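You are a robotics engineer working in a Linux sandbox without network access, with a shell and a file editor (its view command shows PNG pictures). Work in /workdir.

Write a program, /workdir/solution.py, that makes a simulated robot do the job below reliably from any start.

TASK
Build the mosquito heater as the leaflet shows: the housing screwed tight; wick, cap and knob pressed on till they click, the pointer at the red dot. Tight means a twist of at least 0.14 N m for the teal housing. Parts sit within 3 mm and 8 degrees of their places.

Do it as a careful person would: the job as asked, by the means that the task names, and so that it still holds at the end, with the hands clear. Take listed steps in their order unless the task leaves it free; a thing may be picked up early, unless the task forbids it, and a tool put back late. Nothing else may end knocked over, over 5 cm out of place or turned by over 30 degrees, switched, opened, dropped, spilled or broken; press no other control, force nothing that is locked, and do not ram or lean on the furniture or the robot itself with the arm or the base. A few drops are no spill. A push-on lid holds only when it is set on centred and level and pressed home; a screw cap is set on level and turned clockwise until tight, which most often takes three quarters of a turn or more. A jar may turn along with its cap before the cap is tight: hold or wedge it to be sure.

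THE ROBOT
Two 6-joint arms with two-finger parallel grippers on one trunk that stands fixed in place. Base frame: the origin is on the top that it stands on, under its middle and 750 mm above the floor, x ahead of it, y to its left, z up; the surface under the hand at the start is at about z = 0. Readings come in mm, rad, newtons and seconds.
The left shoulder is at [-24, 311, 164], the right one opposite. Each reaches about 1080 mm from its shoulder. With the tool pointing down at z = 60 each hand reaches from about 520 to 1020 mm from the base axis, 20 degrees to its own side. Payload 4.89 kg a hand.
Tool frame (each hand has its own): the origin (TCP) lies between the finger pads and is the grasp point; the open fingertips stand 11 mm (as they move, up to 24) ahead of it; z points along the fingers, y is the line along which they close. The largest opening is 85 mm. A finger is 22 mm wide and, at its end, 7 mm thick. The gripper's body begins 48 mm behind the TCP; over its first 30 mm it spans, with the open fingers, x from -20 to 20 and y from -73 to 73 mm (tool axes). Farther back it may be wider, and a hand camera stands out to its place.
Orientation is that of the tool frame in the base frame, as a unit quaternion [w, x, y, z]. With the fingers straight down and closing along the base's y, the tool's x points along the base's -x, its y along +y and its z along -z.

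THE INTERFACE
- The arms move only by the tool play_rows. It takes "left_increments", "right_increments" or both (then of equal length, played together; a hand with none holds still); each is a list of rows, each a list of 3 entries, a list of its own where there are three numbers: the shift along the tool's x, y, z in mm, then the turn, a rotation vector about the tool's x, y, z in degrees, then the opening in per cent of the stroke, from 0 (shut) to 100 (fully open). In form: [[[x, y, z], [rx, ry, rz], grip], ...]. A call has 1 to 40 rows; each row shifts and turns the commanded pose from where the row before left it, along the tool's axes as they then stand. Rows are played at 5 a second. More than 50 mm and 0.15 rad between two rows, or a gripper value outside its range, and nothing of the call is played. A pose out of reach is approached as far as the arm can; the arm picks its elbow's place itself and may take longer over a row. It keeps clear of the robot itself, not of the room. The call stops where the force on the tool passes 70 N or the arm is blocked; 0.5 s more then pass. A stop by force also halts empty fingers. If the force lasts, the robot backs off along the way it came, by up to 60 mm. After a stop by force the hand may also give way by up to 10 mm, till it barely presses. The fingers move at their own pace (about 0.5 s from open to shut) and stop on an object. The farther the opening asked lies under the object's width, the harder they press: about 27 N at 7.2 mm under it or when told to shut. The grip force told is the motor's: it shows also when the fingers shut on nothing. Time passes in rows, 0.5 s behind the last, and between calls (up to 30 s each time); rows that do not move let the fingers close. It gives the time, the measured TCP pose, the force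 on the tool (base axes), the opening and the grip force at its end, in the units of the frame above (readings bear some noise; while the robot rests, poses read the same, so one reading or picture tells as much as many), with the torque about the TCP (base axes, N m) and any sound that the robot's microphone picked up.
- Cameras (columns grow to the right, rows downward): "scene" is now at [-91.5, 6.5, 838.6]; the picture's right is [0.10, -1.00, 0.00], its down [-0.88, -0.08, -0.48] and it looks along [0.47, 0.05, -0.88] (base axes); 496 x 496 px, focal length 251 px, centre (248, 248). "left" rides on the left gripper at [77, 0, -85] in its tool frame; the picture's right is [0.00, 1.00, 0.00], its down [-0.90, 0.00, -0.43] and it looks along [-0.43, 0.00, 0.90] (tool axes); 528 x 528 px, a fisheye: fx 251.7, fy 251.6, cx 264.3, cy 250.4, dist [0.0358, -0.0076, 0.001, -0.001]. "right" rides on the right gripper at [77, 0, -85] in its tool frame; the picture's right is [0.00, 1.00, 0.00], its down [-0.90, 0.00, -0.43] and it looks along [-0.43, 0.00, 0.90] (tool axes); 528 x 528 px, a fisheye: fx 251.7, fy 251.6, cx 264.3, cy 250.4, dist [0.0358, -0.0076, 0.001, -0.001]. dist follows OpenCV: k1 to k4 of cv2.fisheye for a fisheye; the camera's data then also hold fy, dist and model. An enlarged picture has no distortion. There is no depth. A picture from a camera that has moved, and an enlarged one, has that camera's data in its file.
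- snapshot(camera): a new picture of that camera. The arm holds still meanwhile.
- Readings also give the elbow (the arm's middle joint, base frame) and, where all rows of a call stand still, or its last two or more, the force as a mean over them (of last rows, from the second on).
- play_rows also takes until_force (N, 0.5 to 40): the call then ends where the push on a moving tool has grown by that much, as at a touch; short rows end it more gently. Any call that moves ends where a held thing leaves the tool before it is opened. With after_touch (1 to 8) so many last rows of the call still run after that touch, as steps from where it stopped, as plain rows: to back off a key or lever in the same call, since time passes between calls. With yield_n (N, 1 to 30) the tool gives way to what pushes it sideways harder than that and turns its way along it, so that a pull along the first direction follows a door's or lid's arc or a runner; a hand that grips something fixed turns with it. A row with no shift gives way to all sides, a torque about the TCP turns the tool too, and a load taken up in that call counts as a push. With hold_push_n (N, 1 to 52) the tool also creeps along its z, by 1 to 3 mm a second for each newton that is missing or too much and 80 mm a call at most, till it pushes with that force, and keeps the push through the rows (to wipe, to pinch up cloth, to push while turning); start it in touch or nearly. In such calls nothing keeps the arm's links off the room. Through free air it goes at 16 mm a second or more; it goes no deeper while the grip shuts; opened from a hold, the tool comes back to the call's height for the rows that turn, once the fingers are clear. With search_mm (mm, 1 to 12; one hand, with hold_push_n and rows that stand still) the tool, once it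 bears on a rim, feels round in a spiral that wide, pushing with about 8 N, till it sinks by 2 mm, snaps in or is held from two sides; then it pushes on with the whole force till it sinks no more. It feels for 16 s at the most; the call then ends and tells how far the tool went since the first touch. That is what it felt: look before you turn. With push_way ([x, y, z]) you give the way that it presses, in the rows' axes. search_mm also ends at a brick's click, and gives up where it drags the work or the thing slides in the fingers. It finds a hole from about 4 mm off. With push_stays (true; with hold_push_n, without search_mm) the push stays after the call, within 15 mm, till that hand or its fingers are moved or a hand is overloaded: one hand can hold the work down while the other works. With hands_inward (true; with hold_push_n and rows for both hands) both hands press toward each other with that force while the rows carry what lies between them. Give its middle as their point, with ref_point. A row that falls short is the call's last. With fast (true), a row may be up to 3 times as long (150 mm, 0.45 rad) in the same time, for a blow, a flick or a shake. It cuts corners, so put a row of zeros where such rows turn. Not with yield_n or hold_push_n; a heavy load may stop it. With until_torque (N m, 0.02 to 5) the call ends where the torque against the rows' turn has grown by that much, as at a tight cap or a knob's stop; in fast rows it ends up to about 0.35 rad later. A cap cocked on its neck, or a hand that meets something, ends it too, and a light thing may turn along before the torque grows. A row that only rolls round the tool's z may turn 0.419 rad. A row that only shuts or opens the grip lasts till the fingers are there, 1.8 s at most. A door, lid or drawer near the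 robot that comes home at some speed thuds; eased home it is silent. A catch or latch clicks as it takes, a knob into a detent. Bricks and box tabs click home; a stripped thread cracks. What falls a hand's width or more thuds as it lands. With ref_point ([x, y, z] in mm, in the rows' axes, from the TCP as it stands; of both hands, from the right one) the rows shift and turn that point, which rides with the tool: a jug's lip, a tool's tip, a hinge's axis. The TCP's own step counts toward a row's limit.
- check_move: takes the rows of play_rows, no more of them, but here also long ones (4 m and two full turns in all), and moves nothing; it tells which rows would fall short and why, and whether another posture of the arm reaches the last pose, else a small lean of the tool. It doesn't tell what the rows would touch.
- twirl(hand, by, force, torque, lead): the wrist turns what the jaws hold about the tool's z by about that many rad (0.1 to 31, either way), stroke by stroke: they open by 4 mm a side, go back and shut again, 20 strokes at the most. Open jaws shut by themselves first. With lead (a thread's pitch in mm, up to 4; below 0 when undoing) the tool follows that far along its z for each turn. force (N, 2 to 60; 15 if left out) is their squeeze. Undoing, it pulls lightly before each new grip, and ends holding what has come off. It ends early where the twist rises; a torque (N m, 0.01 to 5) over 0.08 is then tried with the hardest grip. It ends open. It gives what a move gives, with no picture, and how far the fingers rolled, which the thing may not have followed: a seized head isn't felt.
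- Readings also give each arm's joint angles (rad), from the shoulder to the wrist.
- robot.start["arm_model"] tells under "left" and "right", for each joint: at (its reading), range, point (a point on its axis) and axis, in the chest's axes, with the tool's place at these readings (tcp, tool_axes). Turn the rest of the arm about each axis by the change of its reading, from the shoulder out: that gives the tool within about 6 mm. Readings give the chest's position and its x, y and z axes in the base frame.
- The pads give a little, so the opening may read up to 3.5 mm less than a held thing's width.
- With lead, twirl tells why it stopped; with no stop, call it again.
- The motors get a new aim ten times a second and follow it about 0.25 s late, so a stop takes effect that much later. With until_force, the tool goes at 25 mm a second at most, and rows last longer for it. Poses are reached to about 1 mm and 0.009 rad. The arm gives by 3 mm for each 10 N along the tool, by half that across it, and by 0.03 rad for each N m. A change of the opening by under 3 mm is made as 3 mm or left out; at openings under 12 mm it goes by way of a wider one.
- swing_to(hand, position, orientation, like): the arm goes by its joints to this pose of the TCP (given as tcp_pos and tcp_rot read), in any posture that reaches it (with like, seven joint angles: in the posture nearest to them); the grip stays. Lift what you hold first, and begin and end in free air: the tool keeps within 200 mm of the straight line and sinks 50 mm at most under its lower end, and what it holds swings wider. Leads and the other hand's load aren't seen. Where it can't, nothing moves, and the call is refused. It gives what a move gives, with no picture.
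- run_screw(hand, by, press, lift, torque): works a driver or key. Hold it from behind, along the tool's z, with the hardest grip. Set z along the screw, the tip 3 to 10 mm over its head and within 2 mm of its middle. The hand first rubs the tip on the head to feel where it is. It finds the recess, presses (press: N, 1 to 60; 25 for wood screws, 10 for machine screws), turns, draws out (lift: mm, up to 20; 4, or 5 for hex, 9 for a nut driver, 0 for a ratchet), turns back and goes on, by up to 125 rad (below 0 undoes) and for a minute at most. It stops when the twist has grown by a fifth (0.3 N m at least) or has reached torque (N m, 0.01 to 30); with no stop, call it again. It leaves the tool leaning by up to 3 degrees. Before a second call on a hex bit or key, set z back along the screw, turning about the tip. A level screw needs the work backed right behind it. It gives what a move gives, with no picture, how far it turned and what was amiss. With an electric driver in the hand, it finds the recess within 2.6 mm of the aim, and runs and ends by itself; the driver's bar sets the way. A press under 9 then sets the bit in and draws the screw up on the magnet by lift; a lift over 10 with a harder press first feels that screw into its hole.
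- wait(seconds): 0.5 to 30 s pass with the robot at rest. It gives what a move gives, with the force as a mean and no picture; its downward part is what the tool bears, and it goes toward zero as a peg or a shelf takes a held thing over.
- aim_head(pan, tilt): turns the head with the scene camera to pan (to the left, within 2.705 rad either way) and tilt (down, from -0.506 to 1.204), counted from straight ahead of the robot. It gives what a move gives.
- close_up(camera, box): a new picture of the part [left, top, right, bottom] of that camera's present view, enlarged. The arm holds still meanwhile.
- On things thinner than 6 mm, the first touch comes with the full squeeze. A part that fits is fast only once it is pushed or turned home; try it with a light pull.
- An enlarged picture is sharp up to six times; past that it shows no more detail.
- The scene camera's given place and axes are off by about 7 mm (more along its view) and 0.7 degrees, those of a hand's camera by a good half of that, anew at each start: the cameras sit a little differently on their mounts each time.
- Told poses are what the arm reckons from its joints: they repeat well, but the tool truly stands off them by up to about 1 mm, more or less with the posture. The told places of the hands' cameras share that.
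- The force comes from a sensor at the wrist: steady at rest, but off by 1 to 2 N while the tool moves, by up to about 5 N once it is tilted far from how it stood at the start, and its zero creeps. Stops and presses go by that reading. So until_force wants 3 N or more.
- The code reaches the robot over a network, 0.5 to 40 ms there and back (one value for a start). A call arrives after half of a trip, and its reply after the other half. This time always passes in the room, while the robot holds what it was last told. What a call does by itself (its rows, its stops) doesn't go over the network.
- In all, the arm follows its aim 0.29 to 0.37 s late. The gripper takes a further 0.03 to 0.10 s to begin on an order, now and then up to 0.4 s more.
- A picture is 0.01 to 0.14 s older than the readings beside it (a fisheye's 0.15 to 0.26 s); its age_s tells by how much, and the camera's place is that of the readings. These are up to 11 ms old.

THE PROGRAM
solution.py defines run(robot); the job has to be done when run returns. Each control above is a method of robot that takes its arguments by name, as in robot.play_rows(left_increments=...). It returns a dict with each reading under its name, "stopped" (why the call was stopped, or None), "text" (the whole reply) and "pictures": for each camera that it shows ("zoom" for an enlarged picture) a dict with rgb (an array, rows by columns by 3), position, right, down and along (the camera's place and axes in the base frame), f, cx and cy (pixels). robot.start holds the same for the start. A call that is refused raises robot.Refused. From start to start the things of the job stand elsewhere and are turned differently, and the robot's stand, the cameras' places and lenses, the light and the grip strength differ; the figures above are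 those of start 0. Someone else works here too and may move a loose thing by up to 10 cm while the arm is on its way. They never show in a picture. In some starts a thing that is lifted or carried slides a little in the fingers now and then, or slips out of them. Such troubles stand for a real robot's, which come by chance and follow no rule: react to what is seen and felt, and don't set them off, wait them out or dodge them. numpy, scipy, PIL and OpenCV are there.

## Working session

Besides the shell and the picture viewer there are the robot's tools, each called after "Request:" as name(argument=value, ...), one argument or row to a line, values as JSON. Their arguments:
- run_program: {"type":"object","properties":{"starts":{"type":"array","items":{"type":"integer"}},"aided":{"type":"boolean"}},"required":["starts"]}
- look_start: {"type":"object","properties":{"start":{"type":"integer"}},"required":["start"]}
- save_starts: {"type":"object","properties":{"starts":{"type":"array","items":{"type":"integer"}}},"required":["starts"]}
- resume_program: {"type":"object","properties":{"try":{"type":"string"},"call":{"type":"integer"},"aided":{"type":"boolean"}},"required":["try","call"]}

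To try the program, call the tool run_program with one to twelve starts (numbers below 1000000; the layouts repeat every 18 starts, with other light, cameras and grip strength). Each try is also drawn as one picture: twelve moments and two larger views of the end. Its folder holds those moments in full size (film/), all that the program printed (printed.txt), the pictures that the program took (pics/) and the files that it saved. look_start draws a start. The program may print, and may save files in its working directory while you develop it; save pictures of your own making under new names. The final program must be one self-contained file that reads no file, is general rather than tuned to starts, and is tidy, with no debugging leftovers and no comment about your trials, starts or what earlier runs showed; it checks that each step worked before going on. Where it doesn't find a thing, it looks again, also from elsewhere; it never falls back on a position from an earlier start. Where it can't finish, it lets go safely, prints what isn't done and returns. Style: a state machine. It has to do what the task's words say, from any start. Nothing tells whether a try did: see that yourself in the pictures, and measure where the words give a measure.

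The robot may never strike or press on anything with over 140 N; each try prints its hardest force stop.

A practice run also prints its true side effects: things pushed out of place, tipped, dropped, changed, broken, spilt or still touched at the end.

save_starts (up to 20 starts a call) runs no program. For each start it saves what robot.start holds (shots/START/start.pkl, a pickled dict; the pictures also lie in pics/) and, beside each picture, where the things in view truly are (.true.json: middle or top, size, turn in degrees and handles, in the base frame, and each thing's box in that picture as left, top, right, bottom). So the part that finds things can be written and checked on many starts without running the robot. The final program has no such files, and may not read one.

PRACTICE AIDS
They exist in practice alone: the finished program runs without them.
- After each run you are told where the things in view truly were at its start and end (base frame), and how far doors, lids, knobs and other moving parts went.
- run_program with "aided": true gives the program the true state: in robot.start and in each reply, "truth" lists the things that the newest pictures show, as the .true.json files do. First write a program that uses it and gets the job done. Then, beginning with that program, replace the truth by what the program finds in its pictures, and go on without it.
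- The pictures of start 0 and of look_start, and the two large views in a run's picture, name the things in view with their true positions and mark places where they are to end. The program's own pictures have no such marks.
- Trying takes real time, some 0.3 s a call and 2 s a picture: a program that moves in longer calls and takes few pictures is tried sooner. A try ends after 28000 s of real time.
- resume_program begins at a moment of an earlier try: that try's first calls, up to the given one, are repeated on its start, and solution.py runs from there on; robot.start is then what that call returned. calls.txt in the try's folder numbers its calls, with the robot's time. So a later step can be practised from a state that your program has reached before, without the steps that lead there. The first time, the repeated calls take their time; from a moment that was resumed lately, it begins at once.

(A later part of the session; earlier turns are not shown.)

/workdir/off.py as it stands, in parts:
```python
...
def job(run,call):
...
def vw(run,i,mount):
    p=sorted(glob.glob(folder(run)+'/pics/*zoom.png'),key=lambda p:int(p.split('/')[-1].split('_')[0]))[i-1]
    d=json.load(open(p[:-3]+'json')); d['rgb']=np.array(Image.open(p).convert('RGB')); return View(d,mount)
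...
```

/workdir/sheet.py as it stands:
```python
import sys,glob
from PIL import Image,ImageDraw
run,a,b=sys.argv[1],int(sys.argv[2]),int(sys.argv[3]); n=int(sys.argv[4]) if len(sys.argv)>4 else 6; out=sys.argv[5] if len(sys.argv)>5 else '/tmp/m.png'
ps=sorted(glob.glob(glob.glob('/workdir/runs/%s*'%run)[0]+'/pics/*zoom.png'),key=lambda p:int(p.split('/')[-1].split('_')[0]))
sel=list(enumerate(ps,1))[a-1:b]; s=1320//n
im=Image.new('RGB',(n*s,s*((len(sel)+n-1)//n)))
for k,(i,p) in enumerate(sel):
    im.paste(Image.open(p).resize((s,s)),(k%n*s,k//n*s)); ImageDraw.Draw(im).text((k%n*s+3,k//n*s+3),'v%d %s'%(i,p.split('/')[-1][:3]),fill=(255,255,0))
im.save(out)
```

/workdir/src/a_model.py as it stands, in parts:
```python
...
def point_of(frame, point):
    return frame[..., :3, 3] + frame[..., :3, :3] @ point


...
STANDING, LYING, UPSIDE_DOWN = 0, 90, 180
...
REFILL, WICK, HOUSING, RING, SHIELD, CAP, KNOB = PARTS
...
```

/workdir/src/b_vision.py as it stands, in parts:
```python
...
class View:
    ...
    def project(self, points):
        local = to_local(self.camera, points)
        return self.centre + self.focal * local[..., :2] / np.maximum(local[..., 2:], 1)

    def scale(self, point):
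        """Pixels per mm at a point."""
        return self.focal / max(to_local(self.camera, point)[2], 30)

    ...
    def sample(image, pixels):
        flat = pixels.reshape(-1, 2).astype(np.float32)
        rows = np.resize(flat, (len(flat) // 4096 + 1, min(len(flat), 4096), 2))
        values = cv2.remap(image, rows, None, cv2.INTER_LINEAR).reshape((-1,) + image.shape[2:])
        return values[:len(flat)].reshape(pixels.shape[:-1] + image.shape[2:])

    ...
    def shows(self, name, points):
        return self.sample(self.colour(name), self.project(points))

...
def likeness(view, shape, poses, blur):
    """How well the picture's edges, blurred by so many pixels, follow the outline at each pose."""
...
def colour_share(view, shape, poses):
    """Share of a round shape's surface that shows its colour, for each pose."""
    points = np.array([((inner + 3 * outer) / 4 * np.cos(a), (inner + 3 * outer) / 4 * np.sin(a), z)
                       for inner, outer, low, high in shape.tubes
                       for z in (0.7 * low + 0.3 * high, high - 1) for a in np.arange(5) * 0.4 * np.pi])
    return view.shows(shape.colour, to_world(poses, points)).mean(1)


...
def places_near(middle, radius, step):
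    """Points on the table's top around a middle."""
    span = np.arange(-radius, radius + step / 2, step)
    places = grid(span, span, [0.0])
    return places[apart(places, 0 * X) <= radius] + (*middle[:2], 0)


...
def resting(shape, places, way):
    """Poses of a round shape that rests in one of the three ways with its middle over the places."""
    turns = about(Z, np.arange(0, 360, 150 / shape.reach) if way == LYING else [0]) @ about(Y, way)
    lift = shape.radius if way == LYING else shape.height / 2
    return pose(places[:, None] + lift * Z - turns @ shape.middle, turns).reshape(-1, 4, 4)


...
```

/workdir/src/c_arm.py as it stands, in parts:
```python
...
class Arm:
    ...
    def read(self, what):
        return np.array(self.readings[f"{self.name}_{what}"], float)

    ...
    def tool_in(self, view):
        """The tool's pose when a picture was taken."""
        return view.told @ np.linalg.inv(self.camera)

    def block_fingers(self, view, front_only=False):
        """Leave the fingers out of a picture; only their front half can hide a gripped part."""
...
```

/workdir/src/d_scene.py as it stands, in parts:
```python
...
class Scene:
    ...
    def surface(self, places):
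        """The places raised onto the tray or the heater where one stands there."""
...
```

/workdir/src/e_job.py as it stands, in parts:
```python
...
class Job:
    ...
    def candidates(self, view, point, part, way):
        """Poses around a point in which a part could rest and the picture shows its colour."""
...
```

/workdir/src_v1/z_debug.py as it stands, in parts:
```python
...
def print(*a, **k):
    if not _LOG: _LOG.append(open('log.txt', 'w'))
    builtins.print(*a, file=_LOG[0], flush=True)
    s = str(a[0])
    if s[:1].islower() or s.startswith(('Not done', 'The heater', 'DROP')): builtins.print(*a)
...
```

Request:
run_program(
  starts=[0,1,3,4,6,7,8,9],
  aided=true,
)

```text
start 0: the program ran to its end; ended at 826 s after 437 calls; force stops 0; side effects: none; picture: runs/028_start0/film.png
truly, at the start (base frame, mm): heater foot middle [118.0, -28.0, 19.0], turned -90.0 degrees; yellow refill middle [17.0, 225.0, 33.0], turned -92.0 degrees; clay heating ring middle [37.0, -183.0, 13.0], turned -91.0 degrees; heat shield middle [40.0, -240.0, 14.0], turned -176.0 degrees; teal housing middle [91.0, 207.0, 42.0], turned -92.0 degrees; vented cap middle [111.0, -194.0, 20.0], turned -91.0 degrees; timer knob middle [110.0, -269.0, 13.0], turned -21.0 degrees; folded teal t-shirt middle [305.0, -598.0, 31.0], turned -89.0 degrees; heater leaflet middle [310.0, -10.0, 133.0], turned -90.0 degrees; folded teal t-shirt middle [314.0, -593.0, 10.0], turned -91.0 degrees; yellow long-sleeved t-shirt middle [565.0, -156.0, 24.0], its own corners (two of the hem, then the upper outer ends) [[627.0, -116.0, 9.0], [631.0, -156.0, 6.0], [601.0, -235.0, 8.0], [488.0, -148.0, 6.0]], the middle of its top edge [589.0, -238.0, 6.0],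 18% lying open; laundry tray middle [560.0, -10.0, 20.0], turned -90.0 degrees; red t-shirt middle [552.0, 140.0, 23.0], its own corners (two of the hem, then the upper outer ends) [[636.0, 108.0, 7.0], [553.0, 95.0, 26.0], [521.0, 188.0, 6.0], [629.0, 24.0, 6.0]], the middle of its top edge [461.0, 146.0, 8.0], 25% lying open
truly, at the end (base frame, mm): heater foot middle [134.0, -28.0, 19.0], turned -90.0 degrees; yellow refill middle [54.0, 54.0, 20.0], turned 22.0 degrees; clay heating ring middle [37.0, -183.0, 13.0], turned -91.0 degrees; heat shield middle [40.0, -240.0, 14.0], turned -176.0 degrees; wick middle [14.0, 150.0, 48.0], turned -92.0 degrees; teal housing middle [91.0, 207.0, 42.0], turned -92.0 degrees; vented cap middle [111.0, -194.0, 20.0], turned -91.0 degrees; timer knob middle [110.0, -269.0, 13.0], turned -21.0 degrees; heater parts tray middle [76.0, -223.0, 6.0], turned -91.0 degrees; heater leaflet middle [310.0, -10.0, 133.0], turned -90.0 degrees; refill tray middle [56.0, 188.0, 27.0], turned -92.0 degrees
DROP refill 90 [97.4  77.69 20.2 ] from 38
refill, carry: left by the test hook
refill, find: it is not to be seen
refill, find: it is not to be seen
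refill, find: it is not to be seen
refill, find: it is not to be seen
refill, find: it is not to be seen
refill, find: it is not to be seen
refill, find: it is not to be seen
refill, find: it is not to be seen
refill, find: it is not to be seen
refill, find: it is not to be seen
refill, find: it is not to be seen
Not done: refill, wick, housing, ring, shield, cap, knob.

start 1: the program ran to its end; ended at 732 s after 317 calls; force stops 0; side effects: none; picture: runs/028_start1/film.png
truly, at the start (base frame, mm): heater foot middle [130.0, 13.0, 19.0], turned -96.0 degrees; yellow refill middle [30.0, 251.0, 33.0], turned -104.0 degrees; clay heating ring middle [37.0, -157.0, 13.0], turned -93.0 degrees; heat shield middle [33.0, -232.0, 14.0], turned -93.0 degrees; teal housing middle [99.0, 218.0, 42.0], turned -104.0 degrees; vented cap middle [111.0, -171.0, 20.0], turned -93.0 degrees; timer knob middle [108.0, -246.0, 13.0], turned -23.0 degrees; laundry tray middle [560.0, -10.0, 20.0], turned -90.0 degrees; red t-shirt middle [552.0, 140.0, 23.0], its own corners (two of the hem, then the upper outer ends) [[636.0, 108.0, 7.0], [553.0, 95.0, 26.0], [521.0, 188.0, 6.0], [629.0, 24.0, 6.0]], the middle of its top edge [461.0, 146.0, 8.0], 25% lying open; yellow long-sleeved t-shirt middle [565.0, -156.0, 24.0], its own corners (two of the hem, then the upper outer ends) [[627.0, -116.0, 9.0], [631.0, -156.0, 6.0], [601.0, -235.0, 8.0], [488.0, -148.0, 6.0]], the middle of its top edge [589.0, -238.0, 6.0], 18% lying open; heater leaflet middle [310.0, -10.0, 133.0], turned -90.0 degrees; folded teal t-shirt middle [305.0, -598.0, 31.0], turned -89.0 degrees; folded teal t-shirt middle [314.0, -593.0, 10.0], turned -91.0 degrees; heater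 parts tray middle [75.0, -199.0, 6.0], turned -93.0 degrees
truly, at the end (base frame, mm): heater foot middle [130.0, 13.0, 19.0], turned -96.0 degrees; yellow refill middle [134.0, 47.0, 52.0], turned -60.0 degrees; clay heating ring middle [37.0, -157.0, 13.0], turned -93.0 degrees; heat shield middle [63.0, -239.0, 14.0], turned -97.0 degrees; wick middle [63.0, 213.0, 12.0], turned -134.0 degrees; teal housing middle [97.0, 226.0, 42.0], turned -104.0 degrees; vented cap middle [111.0, -171.0, 20.0], turned -93.0 degrees; timer knob middle [108.0, -246.0, 13.0], turned -23.0 degrees; heater leaflet middle [310.0, -10.0, 133.0], turned -90.0 degrees; heater parts tray middle [75.0, -199.0, 6.0], turned -93.0 degrees; refill tray middle [56.0, 210.0, 27.0], turned -109.0 degrees
DROP wick 90 [ 74.24 135.85  12.5 ] from 34
wick, carry: left by the test hook
wick, approach: it is not where it was seen
wick, grasp: it is no longer between the fingers
Not done: wick, housing, ring, shield, cap, knob.

start 3: the program ran to its end; ended at 793 s after 449 calls; force stops 0; side effects: none; picture: runs/028_start3/film.png
truly, at the start (base frame, mm): heater foot middle [98.0, -36.0, 19.0], turned -95.0 degrees; yellow refill middle [9.0, 215.0, 33.0], turned -97.0 degrees; clay heating ring middle [56.0, -192.0, 13.0], turned -89.0 degrees; heat shield middle [58.0, -267.0, 14.0], turned -89.0 degrees; teal housing middle [82.0, 191.0, 42.0], turned -97.0 degrees; vented cap middle [131.0, -200.0, 20.0], turned -89.0 degrees; timer knob middle [133.0, -275.0, 13.0], turned -19.0 degrees; heater leaflet middle [310.0, -10.0, 133.0], turned -90.0 degrees; laundry tray middle [560.0, -10.0, 20.0], turned -90.0 degrees; yellow long-sleeved t-shirt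 middle [565.0, -156.0, 24.0], its own corners (two of the hem, then the upper outer ends) [[627.0, -116.0, 9.0], [631.0, -156.0, 6.0], [601.0, -235.0, 8.0], [488.0, -148.0, 6.0]], the middle of its top edge [589.0, -238.0, 6.0], 18% lying open; red t-shirt middle [552.0, 140.0, 23.0], its own corners (two of the hem, then the upper outer ends) [[636.0, 108.0, 7.0], [553.0, 95.0, 26.0], [521.0, 188.0, 6.0], [629.0, 24.0, 6.0]], the middle of its top edge [461.0, 146.0, 8.0], 25% lying open; folded teal t-shirt middle [305.0, -598.0, 31.0], turned -89.0 degrees; folded teal t-shirt middle [314.0, -593.0, 10.0], turned -91.0 degrees
truly, at the end (base frame, mm): heater foot middle [134.0, -36.0, 19.0], turned -95.0 degrees; yellow refill middle [18.0, 209.0, 25.0], turned -120.0 degrees; clay heating ring middle [56.0, -192.0, 13.0], turned -89.0 degrees; heat shield middle [58.0, -267.0, 14.0], turned -89.0 degrees; wick middle [0.0, 141.0, 48.0], turned -97.0 degrees; teal housing middle [82.0, 191.0, 42.0], turned -97.0 degrees; vented cap middle [131.0, -200.0, 20.0], turned -89.0 degrees; timer knob middle [133.0, -275.0, 13.0], turned -19.0 degrees; refill tray middle [44.0, 176.0, 27.0], turned -97.0 degrees; heater leaflet middle [310.0, -10.0, 133.0], turned -90.0 degrees
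DROP refill 90 [183.11  50.91  20.2 ] from 26
refill, carry: left by the test hook
refill, find: it is not to be seen
refill, find: it is not to be seen
refill, find: it is not to be seen
refill, find: it is not to be seen
refill, find: it is not to be seen
refill, find: it is not to be seen
refill, find: it is not to be seen
refill, find: it is not to be seen
refill, find: it is not to be seen
refill, find: it is not to be seen
refill, find: it is not to be seen
Not done: refill, wick, housing, ring, shield, cap, knob.

start 4: the program ran to its end; ended at 762 s after 323 calls; force stops 0; side effects: none; picture: runs/028_start4/film.png
truly, at the start (base frame, mm): heater foot middle [109.0, -23.0, 19.0], turned -105.0 degrees; yellow refill middle [6.0, 256.0, 33.0], turned -95.0 degrees; clay heating ring middle [52.0, -181.0, 13.0], turned -88.0 degrees; teal housing middle [79.0, 234.0, 42.0], turned -95.0 degrees; vented cap middle [127.0, -189.0, 20.0], turned -88.0 degrees; timer knob middle [129.0, -264.0, 13.0], turned -18.0 degrees; heater leaflet middle [309.0, -1.0, 133.0], turned -90.0 degrees; yellow long-sleeved t-shirt middle [565.0, -156.0, 24.0], its own corners (two of the hem, then the upper outer ends) [[627.0, -116.0, 9.0], [631.0, -157.0, 6.0], [601.0, -235.0, 8.0], [488.0, -148.0, 6.0]], the middle of its top edge [589.0, -239.0, 6.0], 18% lying open; laundry tray middle [560.0, -10.0, 20.0], turned -90.0 degrees; red t-shirt middle [552.0, 140.0, 23.0], its own corners (two of the hem, then the upper outer ends) [[636.0, 108.0, 7.0], [553.0, 95.0, 26.0], [521.0, 187.0, 6.0], [629.0, 24.0, 6.0]], the middle of its top edge [461.0, 146.0, 8.0], 25% lying open
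truly, at the end (base frame, mm): heater foot middle [129.0, -22.0, 19.0], turned -105.0 degrees; yellow refill middle [138.0, 11.0, 52.0], turned -137.0 degrees; clay heating ring middle [52.0, -181.0, 13.0], turned -88.0 degrees; heat shield middle [54.0, -256.0, 14.0], turned -88.0 degrees; wick middle [21.0, 233.0, 12.0], turned -122.0 degrees; teal housing middle [79.0, 235.0, 42.0], turned -96.0 degrees; vented cap middle [127.0, -189.0, 20.0], turned -88.0 degrees; timer knob middle [129.0, -264.0, 13.0], turned -18.0 degrees; heater leaflet middle [309.0, -1.0, 133.0], turned -90.0 degrees; heater parts tray middle [93.0, -220.0, 6.0], turned -88.0 degrees; refill tray middle [42.0, 218.0, 27.0], turned -96.0 degrees
refill, approach: it is not where it was seen
DROP wick 90 [43.   98.89  7.5 ] from 18
wick, carry: left by the test hook
wick, approach: it is not where it was seen
wick, approach: it is not where it was seen
wick, approach: it is not where it was seen
Not done: wick, housing, ring, shield, cap, knob.

start 6: the program ran to its end; ended at 298 s after 145 calls; force stops 0; side effects: none; picture: runs/028_start6/film.png
truly, at the start (base frame, mm): heater foot middle [125.0, -22.0, 19.0], turned -90.0 degrees; yellow refill middle [33.0, 264.0, 33.0], turned -96.0 degrees; heat shield middle [31.0, -237.0, 14.0], turned -91.0 degrees; teal housing middle [106.0, 241.0, 42.0], turned -96.0 degrees; vented cap middle [107.0, -173.0, 20.0], turned -91.0 degrees; timer knob middle [106.0, -248.0, 13.0], turned -21.0 degrees; heater leaflet middle [309.0, -1.0, 133.0], turned -90.0 degrees; laundry tray middle [560.0, -10.0, 20.0], turned -90.0 degrees; yellow long-sleeved t-shirt middle [565.0, -156.0, 24.0], its own corners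 (two of the hem, then the upper outer ends) [[627.0, -116.0, 9.0], [631.0, -157.0, 6.0], [601.0, -235.0, 8.0], [488.0, -148.0, 6.0]], the middle of its top edge [589.0, -239.0, 6.0], 18% lying open; red t-shirt middle [552.0, 140.0, 23.0], its own corners (two of the hem, then the upper outer ends) [[636.0, 108.0, 7.0], [553.0, 95.0, 26.0], [521.0, 187.0, 6.0], [629.0, 24.0, 6.0]], the middle of its top edge [461.0, 146.0, 8.0], 25% lying open
truly, at the end (base frame, mm): heater foot middle [142.0, -28.0, 19.0], turned -91.0 degrees; yellow refill middle [142.0, 7.0, 52.0], turned -110.0 degrees; clay heating ring middle [32.0, -162.0, 13.0], turned -91.0 degrees; heat shield middle [31.0, -237.0, 14.0], turned -91.0 degrees; wick middle [47.0, 108.0, 7.0], turned -150.0 degrees; teal housing middle [106.0, 241.0, 42.0], turned -96.0 degrees; vented cap middle [107.0, -173.0, 20.0], turned -91.0 degrees; timer knob middle [106.0, -248.0, 13.0], turned -21.0 degrees; refill tray middle [69.0, 225.0, 27.0], turned -96.0 degrees; heater leaflet middle [309.0, -1.0, 133.0], turned -90.0 degrees; heater parts tray middle [71.0, -203.0, 6.0], turned -91.0 degrees
refill, approach: it is not where it was seen
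DROP refill 0 [72.24 36.38 28.  ] from 22
refill, carry: left by the test hook
refill, set_down: there is no room to set it down
DROP wick 90 [ 53.89 104.77   7.5 ] from 30
wick, carry: left by the test hook
wick, set_down: there is no room to set it down
wick, set_down: there is no room to set it down
wick, set_down: there is no room to set it down
wick, set_down: there is no room to set it down
wick, set_down: there is no room to set it down
wick, set_down: there is no room to set it down
wick, give_up: there is no room to set it down
Not done: wick, housing, ring, shield, cap, knob.

start 7: the program ran to its end; ended at 1160 s after 562 calls; force stops 0; side effects: none; picture: runs/028_start7/film.png
truly, at the start (base frame, mm): heater foot middle [125.0, -9.0, 19.0], turned -89.0 degrees; yellow refill middle [0.0, 232.0, 33.0], turned -90.0 degrees; clay heating ring middle [16.0, -158.0, 13.0], turned -94.0 degrees; heat shield middle [11.0, -233.0, 14.0], turned -94.0 degrees; wick middle [0.0, 157.0, 48.0], turned -90.0 degrees; teal housing middle [75.0, 217.0, 42.0], turned -90.0 degrees; vented cap middle [91.0, -173.0, 20.0], turned -94.0 degrees; timer knob middle [86.0, -248.0, 13.0], turned -24.0 degrees; folded teal t-shirt middle [305.0, -598.0, 31.0], turned -89.0 degrees; heater leaflet middle [310.0, -10.0, 133.0], turned -90.0 degrees; folded teal t-shirt middle [314.0, -593.0, 10.0], turned -91.0 degrees; laundry tray middle [560.0, -10.0, 20.0], turned -90.0 degrees; yellow long-sleeved t-shirt middle [565.0, -156.0, 24.0], its own corners (two of the hem, then the upper outer ends) [[627.0, -116.0, 9.0], [631.0, -156.0, 6.0], [601.0, -235.0, 8.0], [488.0, -148.0, 6.0]], the middle of its top edge [589.0, -238.0, 6.0],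 18% lying open; red t-shirt middle [552.0, 140.0, 23.0], its own corners (two of the hem, then the upper outer ends) [[636.0, 108.0, 7.0], [553.0, 95.0, 26.0], [521.0, 188.0, 6.0], [629.0, 24.0, 6.0]], the middle of its top edge [461.0, 146.0, 8.0], 25% lying open
truly, at the end (base frame, mm): heater foot middle [145.0, -14.0, 19.0], turned -86.0 degrees; yellow refill middle [143.0, 20.0, 52.0], turned -57.0 degrees; clay heating ring middle [143.0, 20.0, 107.0], turned -67.0 degrees; heat shield middle [143.0, 20.0, 108.0], turned -88.0 degrees; teal housing middle [142.0, 20.0, 62.0], turned -87.0 degrees; vented cap middle [142.0, 20.0, 110.0], turned 136.0 degrees; timer knob middle [40.0, -233.0, 13.0], turned 168.0 degrees; heater parts tray middle [54.0, -201.0, 6.0], turned -94.0 degrees; heater leaflet middle [310.0, -10.0, 133.0], turned -90.0 degrees
DROP refill 0 [69.85 50.66 28.  ] from 14
refill, carry: left by the test hook
refill, approach: it is not where it was seen
refill, carry: it can't be made out between the fingers
DROP wick 90 [96.92 25.46  7.5 ] from 34
wick, carry: left by the test hook
DROP shield 90 [ 98.82 -82.31  14.85] from 22
shield, carry: left by the test hook
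DROP cap 0 [ 86.83 -76.82  15.  ] from 2
cap, carry: left by the test hook
DROP knob 90 [ 100.11 -102.73   13.85] from 10
knob, carry: left by the test hook
knob, approach: it is not where it was seen
knob, approach: it is not where it was seen
knob, approach: it is not where it was seen
knob, approach: it is not where it was seen
knob, approach: it is not where it was seen
Not done: knob.

start 8: the program ran to its end; ended at 1602 s after 736 calls; force stops 0; side effects: none; picture: runs/028_start8/film.png
truly, at the start (base frame, mm): heater foot middle [130.0, -32.0, 19.0], turned -89.0 degrees; yellow refill middle [73.0, 243.0, 33.0], turned -90.0 degrees; clay heating ring middle [10.0, -184.0, 13.0], turned -90.0 degrees; heat shield middle [10.0, -259.0, 14.0], turned -90.0 degrees; teal housing middle [148.0, 227.0, 42.0], turned -90.0 degrees; vented cap middle [85.0, -194.0, 20.0], turned -90.0 degrees; timer knob middle [85.0, -269.0, 13.0], turned -20.0 degrees; heater leaflet middle [310.0, -10.0, 133.0], turned -90.0 degrees; laundry tray middle [560.0, -10.0, 20.0], turned -90.0 degrees; yellow long-sleeved t-shirt middle [565.0, -156.0, 24.0], its own corners (two of the hem, then the upper outer ends) [[627.0, -116.0, 9.0], [631.0, -156.0, 6.0], [601.0, -235.0, 8.0], [488.0, -148.0, 6.0]], the middle of its top edge [589.0, -238.0, 6.0], 18% lying open; folded teal t-shirt middle [305.0, -598.0, 31.0], turned -89.0 degrees; folded teal t-shirt middle [314.0, -593.0, 10.0], turned -91.0 degrees; red t-shirt middle [552.0, 140.0, 23.0], its own corners (two of the hem, then the upper outer ends) [[636.0, 108.0, 7.0], [553.0, 95.0, 26.0], [521.0, 188.0, 6.0], [629.0, 24.0, 6.0]], the middle of its top edge [461.0, 146.0, 8.0], 25%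 lying open
truly, at the end (base frame, mm): heater foot middle [129.0, -29.0, 19.0], turned -89.0 degrees; teal housing middle [128.0, 5.0, 62.0], turned -91.0 degrees; vented cap middle [128.0, 5.0, 110.0], turned 74.0 degrees; timer knob middle [130.0, -69.0, 32.0], turned -88.0 degrees; heater leaflet middle [310.0, -10.0, 133.0], turned -90.0 degrees; heater parts tray middle [52.0, -226.0, 6.0], turned -90.0 degrees; refill tray middle [112.0, 208.0, 27.0], turned -90.0 degrees
DROP refill 0 [76.27 39.75 28.  ] from 18
refill, carry: left by the test hook
refill, set_down: there is no room to set it down
DROP wick 90 [51.54 86.79  7.5 ] from 18
wick, carry: left by the test hook
wick, carry: the foot can't be made out from over it
wick, carry: the foot can't be made out from over it
DROP ring 90 [  45.35 -124.23   11.  ] from 26
ring, carry: left by the test hook
DROP cap 0 [ 65.42 -78.52  15.  ] from 26
cap, carry: left by the test hook
The heater is built.

start 9: the program ran to its end; ended at 529 s after 219 calls; force stops 0; side effects: none; picture: runs/028_start9/film.png
truly, at the start (base frame, mm): heater foot middle [126.0, -18.0, 19.0], turned -100.0 degrees; yellow refill middle [33.0, 243.0, 33.0], turned -103.0 degrees; clay heating ring middle [35.0, -156.0, 13.0], turned -88.0 degrees; heat shield middle [11.0, -216.0, 14.0], turned -12.0 degrees; teal housing middle [102.0, 212.0, 42.0], turned -103.0 degrees; vented cap middle [110.0, -164.0, 20.0], turned -88.0 degrees; timer knob middle [113.0, -239.0, 13.0], turned -18.0 degrees; laundry tray middle [560.0, -10.0, 20.0], turned -90.0 degrees; yellow long-sleeved t-shirt middle [565.0, -156.0, 24.0], its own corners (two of the hem, then the upper outer ends) [[627.0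, -116.0, 9.0], [631.0, -156.0, 6.0], [601.0, -235.0, 8.0], [488.0, -148.0, 6.0]], the middle of its top edge [589.0, -238.0, 6.0], 18% lying open; red t-shirt middle [552.0, 140.0, 23.0], its own corners (two of the hem, then the upper outer ends) [[636.0, 108.0, 7.0], [553.0, 95.0, 26.0], [521.0, 188.0, 6.0], [629.0, 24.0, 6.0]], the middle of its top edge [461.0, 146.0, 8.0], 25% lying open; heater leaflet middle [310.0, -10.0, 133.0], turned -90.0 degrees; folded teal t-shirt middle [305.0, -598.0, 31.0], turned -89.0 degrees; folded teal t-shirt middle [314.0, -593.0, 10.0], turned -91.0 degrees; heater parts tray middle [76.0, -195.0, 6.0], turned -88.0 degrees
truly, at the end (base frame, mm): heater foot middle [147.0, -27.0, 19.0], turned -100.0 degrees; yellow refill middle [153.0, 8.0, 52.0], turned -45.0 degrees; clay heating ring middle [35.0, -156.0, 13.0], turned -88.0 degrees; heat shield middle [11.0, -216.0, 14.0], turned -12.0 degrees; wick middle [49.0, 96.0, 7.0], turned -127.0 degrees; teal housing middle [102.0, 212.0, 42.0], turned -103.0 degrees; vented cap middle [110.0, -164.0, 20.0], turned -88.0 degrees; timer knob middle [113.0, -239.0, 13.0], turned -18.0 degrees; heater leaflet middle [310.0, -10.0, 133.0], turned -90.0 degrees; refill tray middle [64.0, 200.0, 27.0], turned -103.0 degrees; heater parts tray middle [76.0, -195.0, 6.0], turned -88.0 degrees
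DROP refill 0 [83.16 44.56 28.  ] from 18
refill, carry: left by the test hook
DROP wick 90 [52.82 92.6   7.5 ] from 30
wick, carry: left by the test hook
Not done: wick, housing, ring, shield, cap, knob.
```

```bash
cd /workdir && cat > lg2.sh <<'E'
#!/bin/bash
# lg2.sh run pattern lines: the log from a pattern on, condensed
sed -n "/$2/,\$p" runs/$1/log.txt | grep -v -e stock -e find_tray -e find_foot -e '  mount' | sed 's/  */ /g; s/ cpu.*//; s/hand would fall short//; s/no clear posture.*//' | cut -c1-170 | head -${3:-40}
E
chmod +x lg2.sh; ./lg2.sh 028_start0 DROP 14; ./lg2.sh 028_start3 DROP 30
```

```text
DROP refill 90 [97.4 77.69 20.2 ] from 38
refill, carry: left by the test hook
RECOVER refill right call 54 t 117
FIND refill right call 56 t 121
 v15 loose refill [74.59 35.05 0. ] lean 0.0 hd 0.0/0.0 s 0.10/0.32
 v20 loose refill [23.08 36.93 19.99] lean 95.2 hd -139.6/41.8 s 0.19/0.55
 v20 loose refill [66.18 76.24 20.54] lean 90.8 hd -140.0/-135.5 s 0.13/0.29
 v25 loose refill [56.25 47.07 0. ] lean 0.0 hd 0.0/0.0 s 0.16/0.38
 v26 loose refill [65.43 27.27 18.83] lean 89.8 hd 112.5/112.5 s 0.67/0.97
 v26 loose refill [45.73 74.6 18.17] lean 89.0 hd 112.4/-67.4 s 0.49/0.72
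APPROACH refill right call 88 t 173
CHANGE_ARM refill right call 88 t 173
CALIBRATE refill left call 91 t 192
FIND refill left call 106 t 212
DROP refill 90 [183.11 50.91 20.2 ] from 26
refill, carry: left by the test hook
RECOVER refill right call 54 t 113
FIND refill right call 56 t 117
 v15 loose refill [180.72 62.95 0. ] lean 0.0 hd 0.0/0.0 s 0.15/0.36
 v17 loose refill [162.4 87.09 0. ] lean 0.0 hd 0.0/0.0 s 0.13/0.45
 v18 loose refill [184.84 56.43 19.14] lean 89.8 hd 124.4/124.3 s 0.58/0.96
 v18 loose refill [155.8 98.2 17.25] lean 88.2 hd 123.0/-55.3 s 0.37/0.72
APPROACH refill right call 66 t 127
 hover True [163.81 87.27 29.2 -55.72 -30. ] 2347 13
 v19 loose refill [184.89 56.79 19.93] lean 89.9 hd 124.2/124.4 s 0.56/0.92
GRASP refill right call 70 t 154
CARRY refill right call 74 t 162
 v20 held [27.33 -0.05 27.49] d [ 0.2 -0. -0.4] tilt 60.7 s 0.57/0.88 at [-41.47 -62.26 39.87]
 hover False [163.81 87.59 29.97 -55.72 -30. ] inf 0
SET_DOWN refill right call 75 t 162
 #76 check: 12 right : row 12 (row 12: the arm would meet the robot's body; short by 26.0 mm and 0.035 rad; 
 #77 check: 12 right : row 12 (row 12: the arm would meet the robot's body; short by 27.0 mm and 0.035 rad; 
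 #78 check: 12 right : row 12 (row 12: the arm would meet the robot's body; short by 27.0 mm and 0.035 rad; 
 #79 check: 12 right : row 12 (row 12: the arm would meet the robot's body; short by 23.0 mm and 0.0 rad; 
 #80 check: 12 right : row 12 (row 12: the arm would meet the robot's body; short by 22.0 mm and 0.0 rad; 
 #81 check: 12 right : row 12 (row 12: the arm would meet the robot's body; short by 22.0 mm and 0.0 rad; 
 #82 check: 12 right : row 12 (row 12: the arm would meet the robot's body; short by 6.0 mm and 0.0 rad; 
 #83 check: 12 right : row 12 (row 12: the arm would meet the robot's body; short by 6.0 mm and 0.0 rad; 
 #84 check: 12 right : row 12 (row 12: the arm would meet the robot's body; short by 6.0 mm and 0.0 rad; 
 hover True [ 11.54 214.29 38.79 -30. -29.32] 2122 5
 #87 r [10.5, 214.1, 35.9] F [0.5, 0.5, 1.4] Tz -0.04 w 38.8 26.6 4.0 stopped in row 18 (right hand): touch
RECOVER refill right call 89 t 179
FIND refill right call 91 t 183
 v25 loose refill [ 38.06 199.32 5. ] lean 0.0 hd 0.0/0.0 s 0.19/0.56
```

```bash
cd /workdir && python3 sheet.py 028_start3 21 29 3 /tmp/m2.png; python3 - <<'E'
exec(open('off.py').read())
for run,call,vs,true in (('028_start3',91,(21,),(18,209)),('028_start0',56,(14,16,17,18,19),(54,54))):
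  j=job(run,call); a=j.arm; a.readings['right_grip_width']=85
  for i in vs:
    v=vw(run,i,a.mount); a.block_fingers(v); pt=a.tool_in(v)[:3,3]*(1,1,0)
    P=j.candidates(v,pt,REFILL,LYING); sh=REFILL.shape
    Q=resting(sh,j.scene.surface(places_near(np.array(true),6,3.5)),LYING)
    sc=likeness(v,sh,Q,1.75*v.scale(Q[0,:3,3])); b=sc.argmax()
    print(run,i,pt,len(P),'best near truth',sc[b],'share',colour_share(v,sh,Q[b:b+1]),'centre',v.shows('yellow',point_of(Q[b:b+1],sh.middle)), v.sample(v.rgb,v.project(point_of(Q[b:b+1],sh.middle))))
E
```

```text
028_start3 21 [ 84.36 190.4    0.  ] 0 best near truth 0.4175586822324592 share [0.21] centre [0.] [[201.94 191.44 173.94]]
028_start0 14 [110.15   0.17   0.  ] 2 best near truth 0.46394640264511294 share [0.33] centre [0.] [[195.41 193.22 183.15]]
028_start0 16 [ 85.75 190.35   0.  ] 6 best near truth 0.4855736203065681 share [0.52] centre [0.] [[207.7  200.12 175.01]]
028_start0 17 [148.96   0.61   0.  ] 0 best near truth 0.0 share [0.] centre [0.] [[0. 0. 0.]]
028_start0 18 [110.29  -0.61   0.  ] 0 best near truth 0.23613517277333532 share [0.] centre [0.] [[42.34 43.93 54.74]]
028_start0 19 [ 84.58 190.02   0.  ] 2 best near truth 0.4566358355191173 share [0.47] centre [0.] [[197.15 195.97 186.87]]
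```

View /tmp/m2.png

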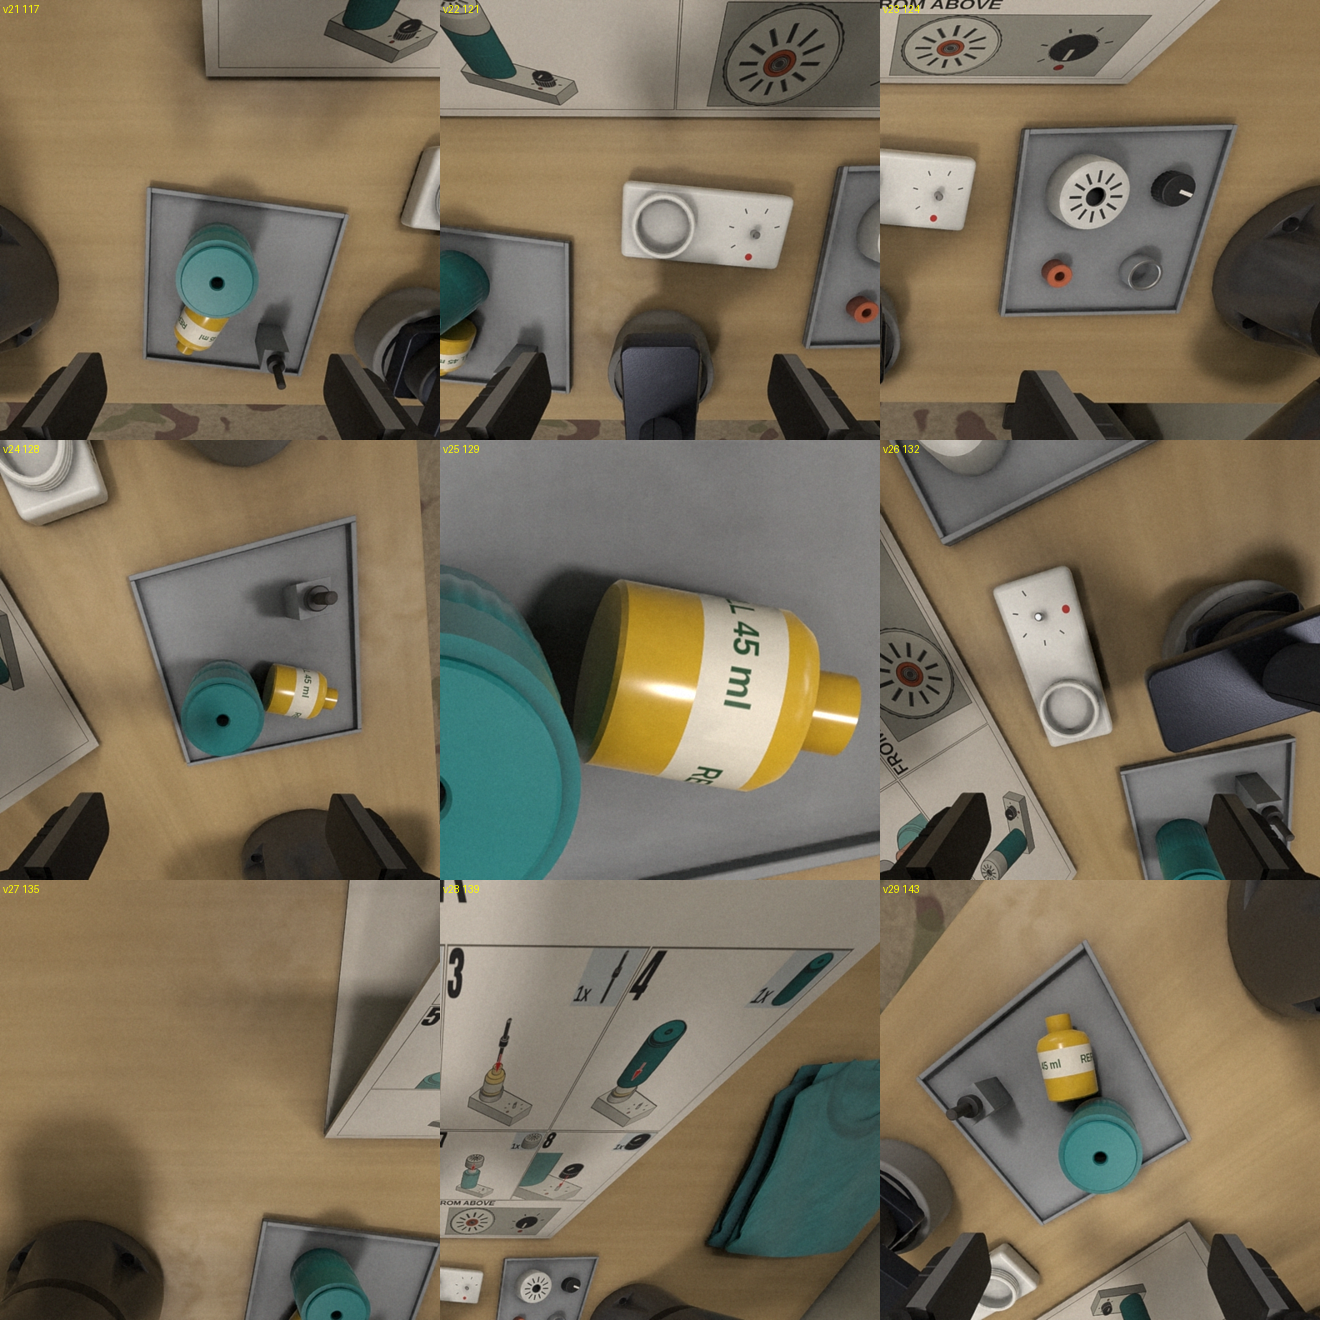

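```bash
cd /workdir && ./lg2.sh 028_start1 DROP 200 | grep -v -e 's 0\.[01]' -e '^RECOVER' | head -50; echo; ./lg2.sh 028_start4 DROP 200 | grep -v -e 's 0\.[01]' -e '^RECOVER' | head -44
```

```text
DROP wick 90 [ 74.24 135.85 12.5 ] from 34
 #66 r [41.6, 149.9, 65.5] F [3.7, -1.4, 3.4] Tz -0.01 w 14.7 0.0
 #67 r [41.5, 149.9, 65.5] F [3.7, -1.5, 3.4] Tz 0.0 w 14.7 0.0
wick, carry: left by the test hook
FIND wick right call 70 t 121
 v23 loose wick [103.5 122.96 10.3 ] lean 85.4 hd 155.5/155.0 s 0.40/0.83
 v23 loose wick [ 31.26 156.92 17.32] lean 93.7 hd -23.5/-24.7 s 0.20/0.64
APPROACH wick right call 76 t 126
 #78 check: 5 right : row 5 (row 5: the arm would meet the robot's body; short by 30.0 mm and 0.0 rad; 
 #79 check: 7 right : row 7 (row 7: the arm would meet the robot's body; short by 31.0 mm and 0.0 rad; 
 #80 check: 8 right : row 8 (row 8: the arm would meet the robot's body; short by 31.0 mm and 0.0 rad; 
 #81 check: 12 right : row 12 (row 12: the arm would meet the robot's body; short by 30.0 mm and 0.0 rad; 
 #82 check: 12 right : row 12 (row 12: the arm would meet the robot's body; short by 30.0 mm and 0.0 rad; 
 #83 check: 11 right : row 11 (row 11: the arm would meet the robot's body; short by 31.0 mm and 0.0 rad; 
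 hover True [ 43.35 151.03 33.65 -25.02 7.5 ] 5200 4
 v24 loose wick [104.7 121.86 11.64] lean 86.0 hd 155.7/154.7 s 0.64/0.96
GRASP wick right call 86 t 152
CARRY wick right call 90 t 160
 v25 held [69.43 0.32 12.52] d [ 0.81 0.04 -1.06] tilt 94.5 s 0.50/0.87 at [ 35.07 -69.92 33.15]
 hover False [ 44.6 150.12 34.62 -25.02 7.5 ] inf 0
SET_DOWN wick right call 91 t 160
 hover True [ 22.72 250.52 33.38 -60. 4.46] 3211 10
 #94 r [24.1, 248.8, 33.2] F [0.1, 0.0, 2.0] Tz 0.01 w 6.7 25.6 4.0 stopped in row 15 (right hand): touch
FIND wick right call 98 t 176
 v28 loose wick [ 44.9 147.46 19.06] lean 94.0 hd -111.2/69.4 s 0.28/0.38
 v31 loose wick [ 33.89 -132.13 11.71] lean 91.7 hd 148.4/-30.6 s 0.27/0.46
 v34 loose wick [ -5.39 -192.33 16.29] lean 92.3 hd 86.9/-94.1 s 0.29/0.64
APPROACH wick right call 114 t 204
CHANGE_ARM wick right call 114 t 204
CALIBRATE wick left call 116 t 226
FIND wick left call 131 t 248
 v42 loose wick [ 122.78 -256.38 12.5 ] lean 90.0 hd 101.1/101.1 s 0.26/0.46
 v45 loose wick [ 38.89 -127.3 12.5 ] lean 90.0 hd -33.9/-33.9 s 0.26/0.34
 v47 loose wick [ 56.61 212.09 8. ] lean 0.0 hd 0.0/0.0 s 0.21/0.47
 v48 loose wick [ 55.65 191.82 5.54] lean 84.7 hd 120.4/119.3 s 0.60/0.94
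 v48 loose wick [ 18.53 257.3 9.7 ] lean 87.8 hd 120.3/-59.7 s 0.25/0.58
APPROACH wick left call 147 t 282
CHANGE_ARM wick left call 147 t 282
FIND wick right call 149 t 302
 v51 loose wick [ 44.39 147.4 18.78] lean 94.3 hd -111.1/68.9 s 0.27/0.41
 v54 loose wick [ 33.24 -133.42 10.36] lean 91.7 hd 148.7/-30.4 s 0.29/0.44
 v57 loose wick [ -4.52 -194.3 18.24] lean 95.1 hd 85.1/-95.7 s 0.30/0.66
APPROACH wick right call 165 t 325
CHANGE_ARM wick right call 165 t 325
FIND wick left call 167 t 344
 v60 loose wick [ 125.46 -255.95 12.92] lean 89.7 hd 100.5/102.7 s 0.25/0.44
 v63 loose wick [ 32.99 -135.7 9.95] lean 92.1 hd 147.6/-30.9 s 0.26/0.41
 v63 loose wick [ 92.56 -191.69 9.11] lean 84.8 hd -34.9/144.3 s 0.21/0.44
 v65 loose wick [ 56.36 212.17 8. ] lean 0.0 hd 0.0/0.0 s 0.20/0.45
 v66 loose wick [ 55.91 191.67 6.22] lean 84.9 hd 119.5/119.3 s 0.62/0.94

DROP wick 90 [43. 98.89 7.5 ] from 18
wick, carry: left by the test hook
FIND wick right call 95 t 188
 v29 loose wick [59.91 77.21 6.34] lean 88.4 hd 127.7/127.3 s 0.47/0.80
 v29 loose wick [ 12.64 137.55 3.85] lean 91.4 hd -52.5/-52.6 s 0.29/0.67
APPROACH wick right call 101 t 195
 hover True [ 37.29 106.95 27.34 -232.74 30. ] 5832 5
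 v30 loose wick [62.02 73.03 3.07] lean 81.9 hd 127.4/125.9 s 0.57/0.92
GRASP wick right call 106 t 215
CARRY wick right call 110 t 223
 v31 held [-19.69 -1.59 39.85] d [ 0.2 -0.53 -0.65] tilt -51.9 s 0.33/0.82 at [ 88.62 -39.63 24.34]
 hover False [ 40.4 103.04 28.54 -232.74 30. ] inf 0
SET_DOWN wick right call 111 t 223
 hover True [ 19.73 233.54 34.72 -210. 38.09] 2864 3
 #114 r [18.7, 232.2, 31.8] F [-0.2, 0.3, -1.2] Tz -0.06 w 6.8 34.3 4.0 stopped in row 17 (right hand): touch
FIND wick right call 118 t 239
 v34 loose wick [ 0.13 249.82 14.44] lean 88.3 hd -92.3/-92.9 s 0.31/0.48
 v37 loose wick [ 42.03 131.99 7.5 ] lean 90.0 hd 174.2/174.2 s 0.23/0.43
 v40 loose wick [ 18.17 -219.37 20.74] lean 95.7 hd 89.8/-91.2 s 0.33/0.77
APPROACH wick right call 134 t 267
CHANGE_ARM wick right call 134 t 267
CALIBRATE wick left call 136 t 285
FIND wick left call 151 t 305
 v47 loose wick [ 125.56 -191.34 2.28] lean 5.3 hd -0.1/37.4 s 0.38/0.62
APPROACH wick left call 156 t 314
 hover True [ 130.56 -187.51 83.9 0. 0. ] 105 110
 v48 loose wick [ 130.85 -191.73 -2.87] lean 5.2 hd -0.1/41.5 s 0.20/0.38
wick, approach: it is not where it was seen
FIND wick left call 162 t 329
 v50 loose wick [ 126.24 -191.07 1.86] lean 4.7 hd -0.1/41.7 s 0.33/0.59
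 v51 loose wick [ 189.92 -133.89 12.5 ] lean 90.0 hd -141.0/-141.0 s 0.22/0.57
APPROACH wick left call 168 t 333
 hover True [ 130.44 -187.33 83.6 45. 0. ] 113 110
 v52 loose wick [ 130.75 -183.47 -4.23] lean 1.1 hd 0.0/14.0 s 0.22/0.43
wick, approach: it is not where it was seen
FIND wick left call 174 t 357
 v54 loose wick [ 130.41 -188.68 8. ] lean 0.0 hd 0.0/0.0 s 0.25/0.43
 v55 loose wick [ 10.98 -202.39 12.5 ] lean 90.0 hd -55.0/-55.0 s 0.24/0.59
 v58 loose wick [ 42.25 131.65 7.5 ] lean 90.0 hd 174.7/174.7 s 0.23/0.67
 v60 loose wick [ 19.12 166.48 8. ] lean 0.0 hd 0.0/0.0 s 0.20/0.58
 v61 loose wick [ 52.67 214.59 7.41] lean 85.0 hd 148.6/149.1 s 0.61/0.98
 v61 loose wick [-13.63 253.39 17.59] lean 94.3 hd -31.1/-31.0 s 0.29/0.74
APPROACH wick left call 190 t 382
CHANGE_ARM wick left call 190 t 382
```

```bash
cd /workdir && ./lg2.sh 028_start6 DROP 200 | grep -v -e 's 0\.[01]' -e '^RECOVER' | grep -e hover -e SET_DOWN -e held -e DROP -e check| head -24; echo; ./lg2.sh 028_start7 'DROP knob' 200 | grep -v -e 's 0\.[012]' -e '^RECOVER' -e check | head -40; ./lg2.sh 028_start9 'DROP wick' 14| grep -v -e 's 0\.[01]' -e '^RECOVER'
```

```text
DROP refill 0 [72.24 36.38 28. ] from 22
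 hover True [125.18 9.82 48.23 0. 0. ] 0 48
 hover True [75.25 37.58 41.71 30. 16. ] 302 4
 v20 held [11.69 0.28 55.82] d [ 3.65 0.24 14.34] tilt 15.8 s 0.52/0.86 at [ 70.05 -29.56 5.71]
 hover False [75.77 37.31 41.71 30. 16. ] 391 7
SET_DOWN refill right call 81 t 146
 hover False [75.77 37.31 41.71 30. 16. ] 1385 1
 v21 held [11.5 0.17 55.87] d [-0.19 -0.11 0.05] tilt 15.5 s 0.59/0.87 at [ 69.88 -29.45 116.11]
 hover True [145.8 6.15 82.91 15. 15.55] 60 21
 v23 held [11.5 0.14 55.87] d [-0. -0.03 0. ] tilt 15.5 s 0.54/0.84 at [-0.16 0.09 67.21]
 v25 held [11.44 0.19 55.88] d [-0.06 0.05 0.01] tilt 15.5 s 0.55/0.87 at [ 0.44 0.19 45.31]
 hover True [ 26.12 187.21 89.42 0. 0. ] 17 94
 hover True [ 30.61 133.52 58.02 -51. -62.34] 539 1
DROP wick 90 [ 53.89 104.77 7.5 ] from 30
 hover True [ 48.87 105.13 26.52 -50.51 -30. ] 6803 10
 v34 held [21.62 0.78 38.75] d [ 1.02 0.53 -0.49] tilt 54.3 s 0.36/0.78 at [ 69.76 -69.37 23.44]
 hover False [ 49.02 104.25 26.63 -50.51 -30. ] inf 0
SET_DOWN wick right call 133 t 266
 hover False [ 49.02 104.25 26.63 -50.51 -30. ] inf 0
SET_DOWN wick right call 134 t 269
 hover False [ 49.02 104.25 26.63 -50.51 -30. ] inf 0
 v35 held [21.68 0.73 38.67] d [ 0.06 -0.05 -0.08] tilt 54.3 s 0.41/0.73 at [ 69.71 -69.09 63.24]
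 hover False [ 49.02 104.25 26.63 -50.51 -30. ] inf 0
SET_DOWN wick right call 136 t 272

DROP knob 90 [ 100.11 -102.73 13.85] from 10
knob, carry: left by the test hook
FIND knob left call 419 t 812
 v103 loose knob [ 106.03 -105.44 8.07] lean 4.0 hd 163.5/-156.3 s 0.41/0.76
 v103 loose knob [ 103.26 -102.77 16.87] lean 163.5 hd -178.8/-45.5 s 0.50/0.76
 v104 loose knob [101.65 -99.8 13.5 ] lean 76.9 hd -62.3/-59.1 s 0.52/0.84
 v104 loose knob [ 109.08 -110.09 14.07] lean 102.6 hd 122.9/129.3 s 0.42/0.75
APPROACH knob left call 425 t 818
 hover True [ 100.76 -111.35 26.68 255. 45. ] 4316 9
 v105 loose knob [104.24 -94.68 17.3 ] lean 161.9 hd -178.4/4.1 s 0.31/0.84
knob, approach: it is not where it was seen
FIND knob left call 432 t 867
 v107 loose knob [ 103.37 -102.74 16.62] lean 163.5 hd -178.8/-45.0 s 0.48/0.75
 v108 loose knob [101.62 -99.35 12.88] lean 76.9 hd -59.0/-58.3 s 0.56/0.83
 v108 loose knob [ 109.62 -111.69 17.07] lean 101.0 hd 121.5/123.0 s 0.40/0.72
 v109 loose knob [ 103.56 -102.92 16.78] lean 165.0 hd -179.0/-44.1 s 0.47/0.75
APPROACH knob left call 440 t 879
CHANGE_ARM knob left call 440 t 879
FIND knob right call 442 t 896
 v111 loose knob [ 103.5 -105.29 16. ] lean 180.0 hd 180.0/0.0 s 0.30/0.68
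 v112 loose knob [ 99.37 -110.61 12.68] lean 93.4 hd -126.4/53.6 s 0.38/0.74
 v113 loose knob [ 103.41 -105.43 16. ] lean 180.0 hd 180.0/0.0 s 0.31/0.67
APPROACH knob right call 449 t 899
 hover True [ 94.44 -97.06 34.65 -36.41 -15. ] 4523 1
 v114 loose knob [ 97.63 -109.42 12.41] lean 106.6 hd -128.4/53.7 s 0.36/0.67
knob, approach: it is not where it was seen
FIND knob right call 455 t 914
 v116 loose knob [ 101.55 -106.76 0. ] lean 0.0 hd 50.5/0.0 s 0.33/0.73
 v117 loose knob [ 99.5 -110.17 14.73] lean 96.5 hd -127.5/52.4 s 0.41/0.84
 v118 loose knob [ 103.18 -105.16 16. ] lean 180.0 hd 180.0/0.0 s 0.31/0.69
 v118 loose knob [ 101.35 -106.98 0. ] lean 0.0 hd 50.5/-180.0 s 0.34/0.73
APPROACH knob right call 462 t 920
 hover True [ 110.13 -96.36 32.57 -127.59 -15. ] 4305 2
 v119 loose knob [ 99.59 -109.6 14.36] lean 109.8 hd -128.6/51.7 s 0.42/0.75
knob, approach: it is not where it was seen
FIND knob right call 468 t 939
 v121 loose knob [ 101.63 -107.03 0. ] lean 0.0 hd 50.6/0.0 s 0.35/0.77
 v121 loose knob [ 103.86 -104.84 16. ] lean 180.0 hd 180.0/0.0 s 0.31/0.57
 v122 loose knob [ 99.77 -110.19 15.27] lean 95.1 hd -131.8/52.7 s 0.42/0.75
 v123 loose knob [ 103.83 -104.97 16. ] lean 180.0 hd 180.0/0.0 s 0.31/0.73
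DROP wick 90 [52.82 92.6 7.5 ] from 30
wick, carry: left by the test hook
FIND wick right call 104 t 210
 v27 loose wick [79.61 75.04 3. ] lean 0.0 hd 0.0/0.0 s 0.25/0.62
 v28 loose wick [80.27 74.53 2.36] lean 84.9 hd 144.2/144.2 s 0.61/0.94
 v28 loose wick [ 16.13 120.79 10.05] lean 95.2 hd -35.8/-35.8 s 0.29/0.64
APPROACH wick right call 110 t 218
 hover False [ 22.9 114.54 57.18 -36.25 -62. ] inf 0
CHANGE_ARM wick right call 111 t 231
CALIBRATE wick left call 113 t 244
FIND wick left call 128 t 266
 v35 loose wick [77.56 74.41 3. ] lean 0.0 hd 0.0/0.0 s 0.25/0.69
 v36 loose wick [80.3 72.47 2.05] lean 84.5 hd 144.4/144.4 s 0.61/0.96
```

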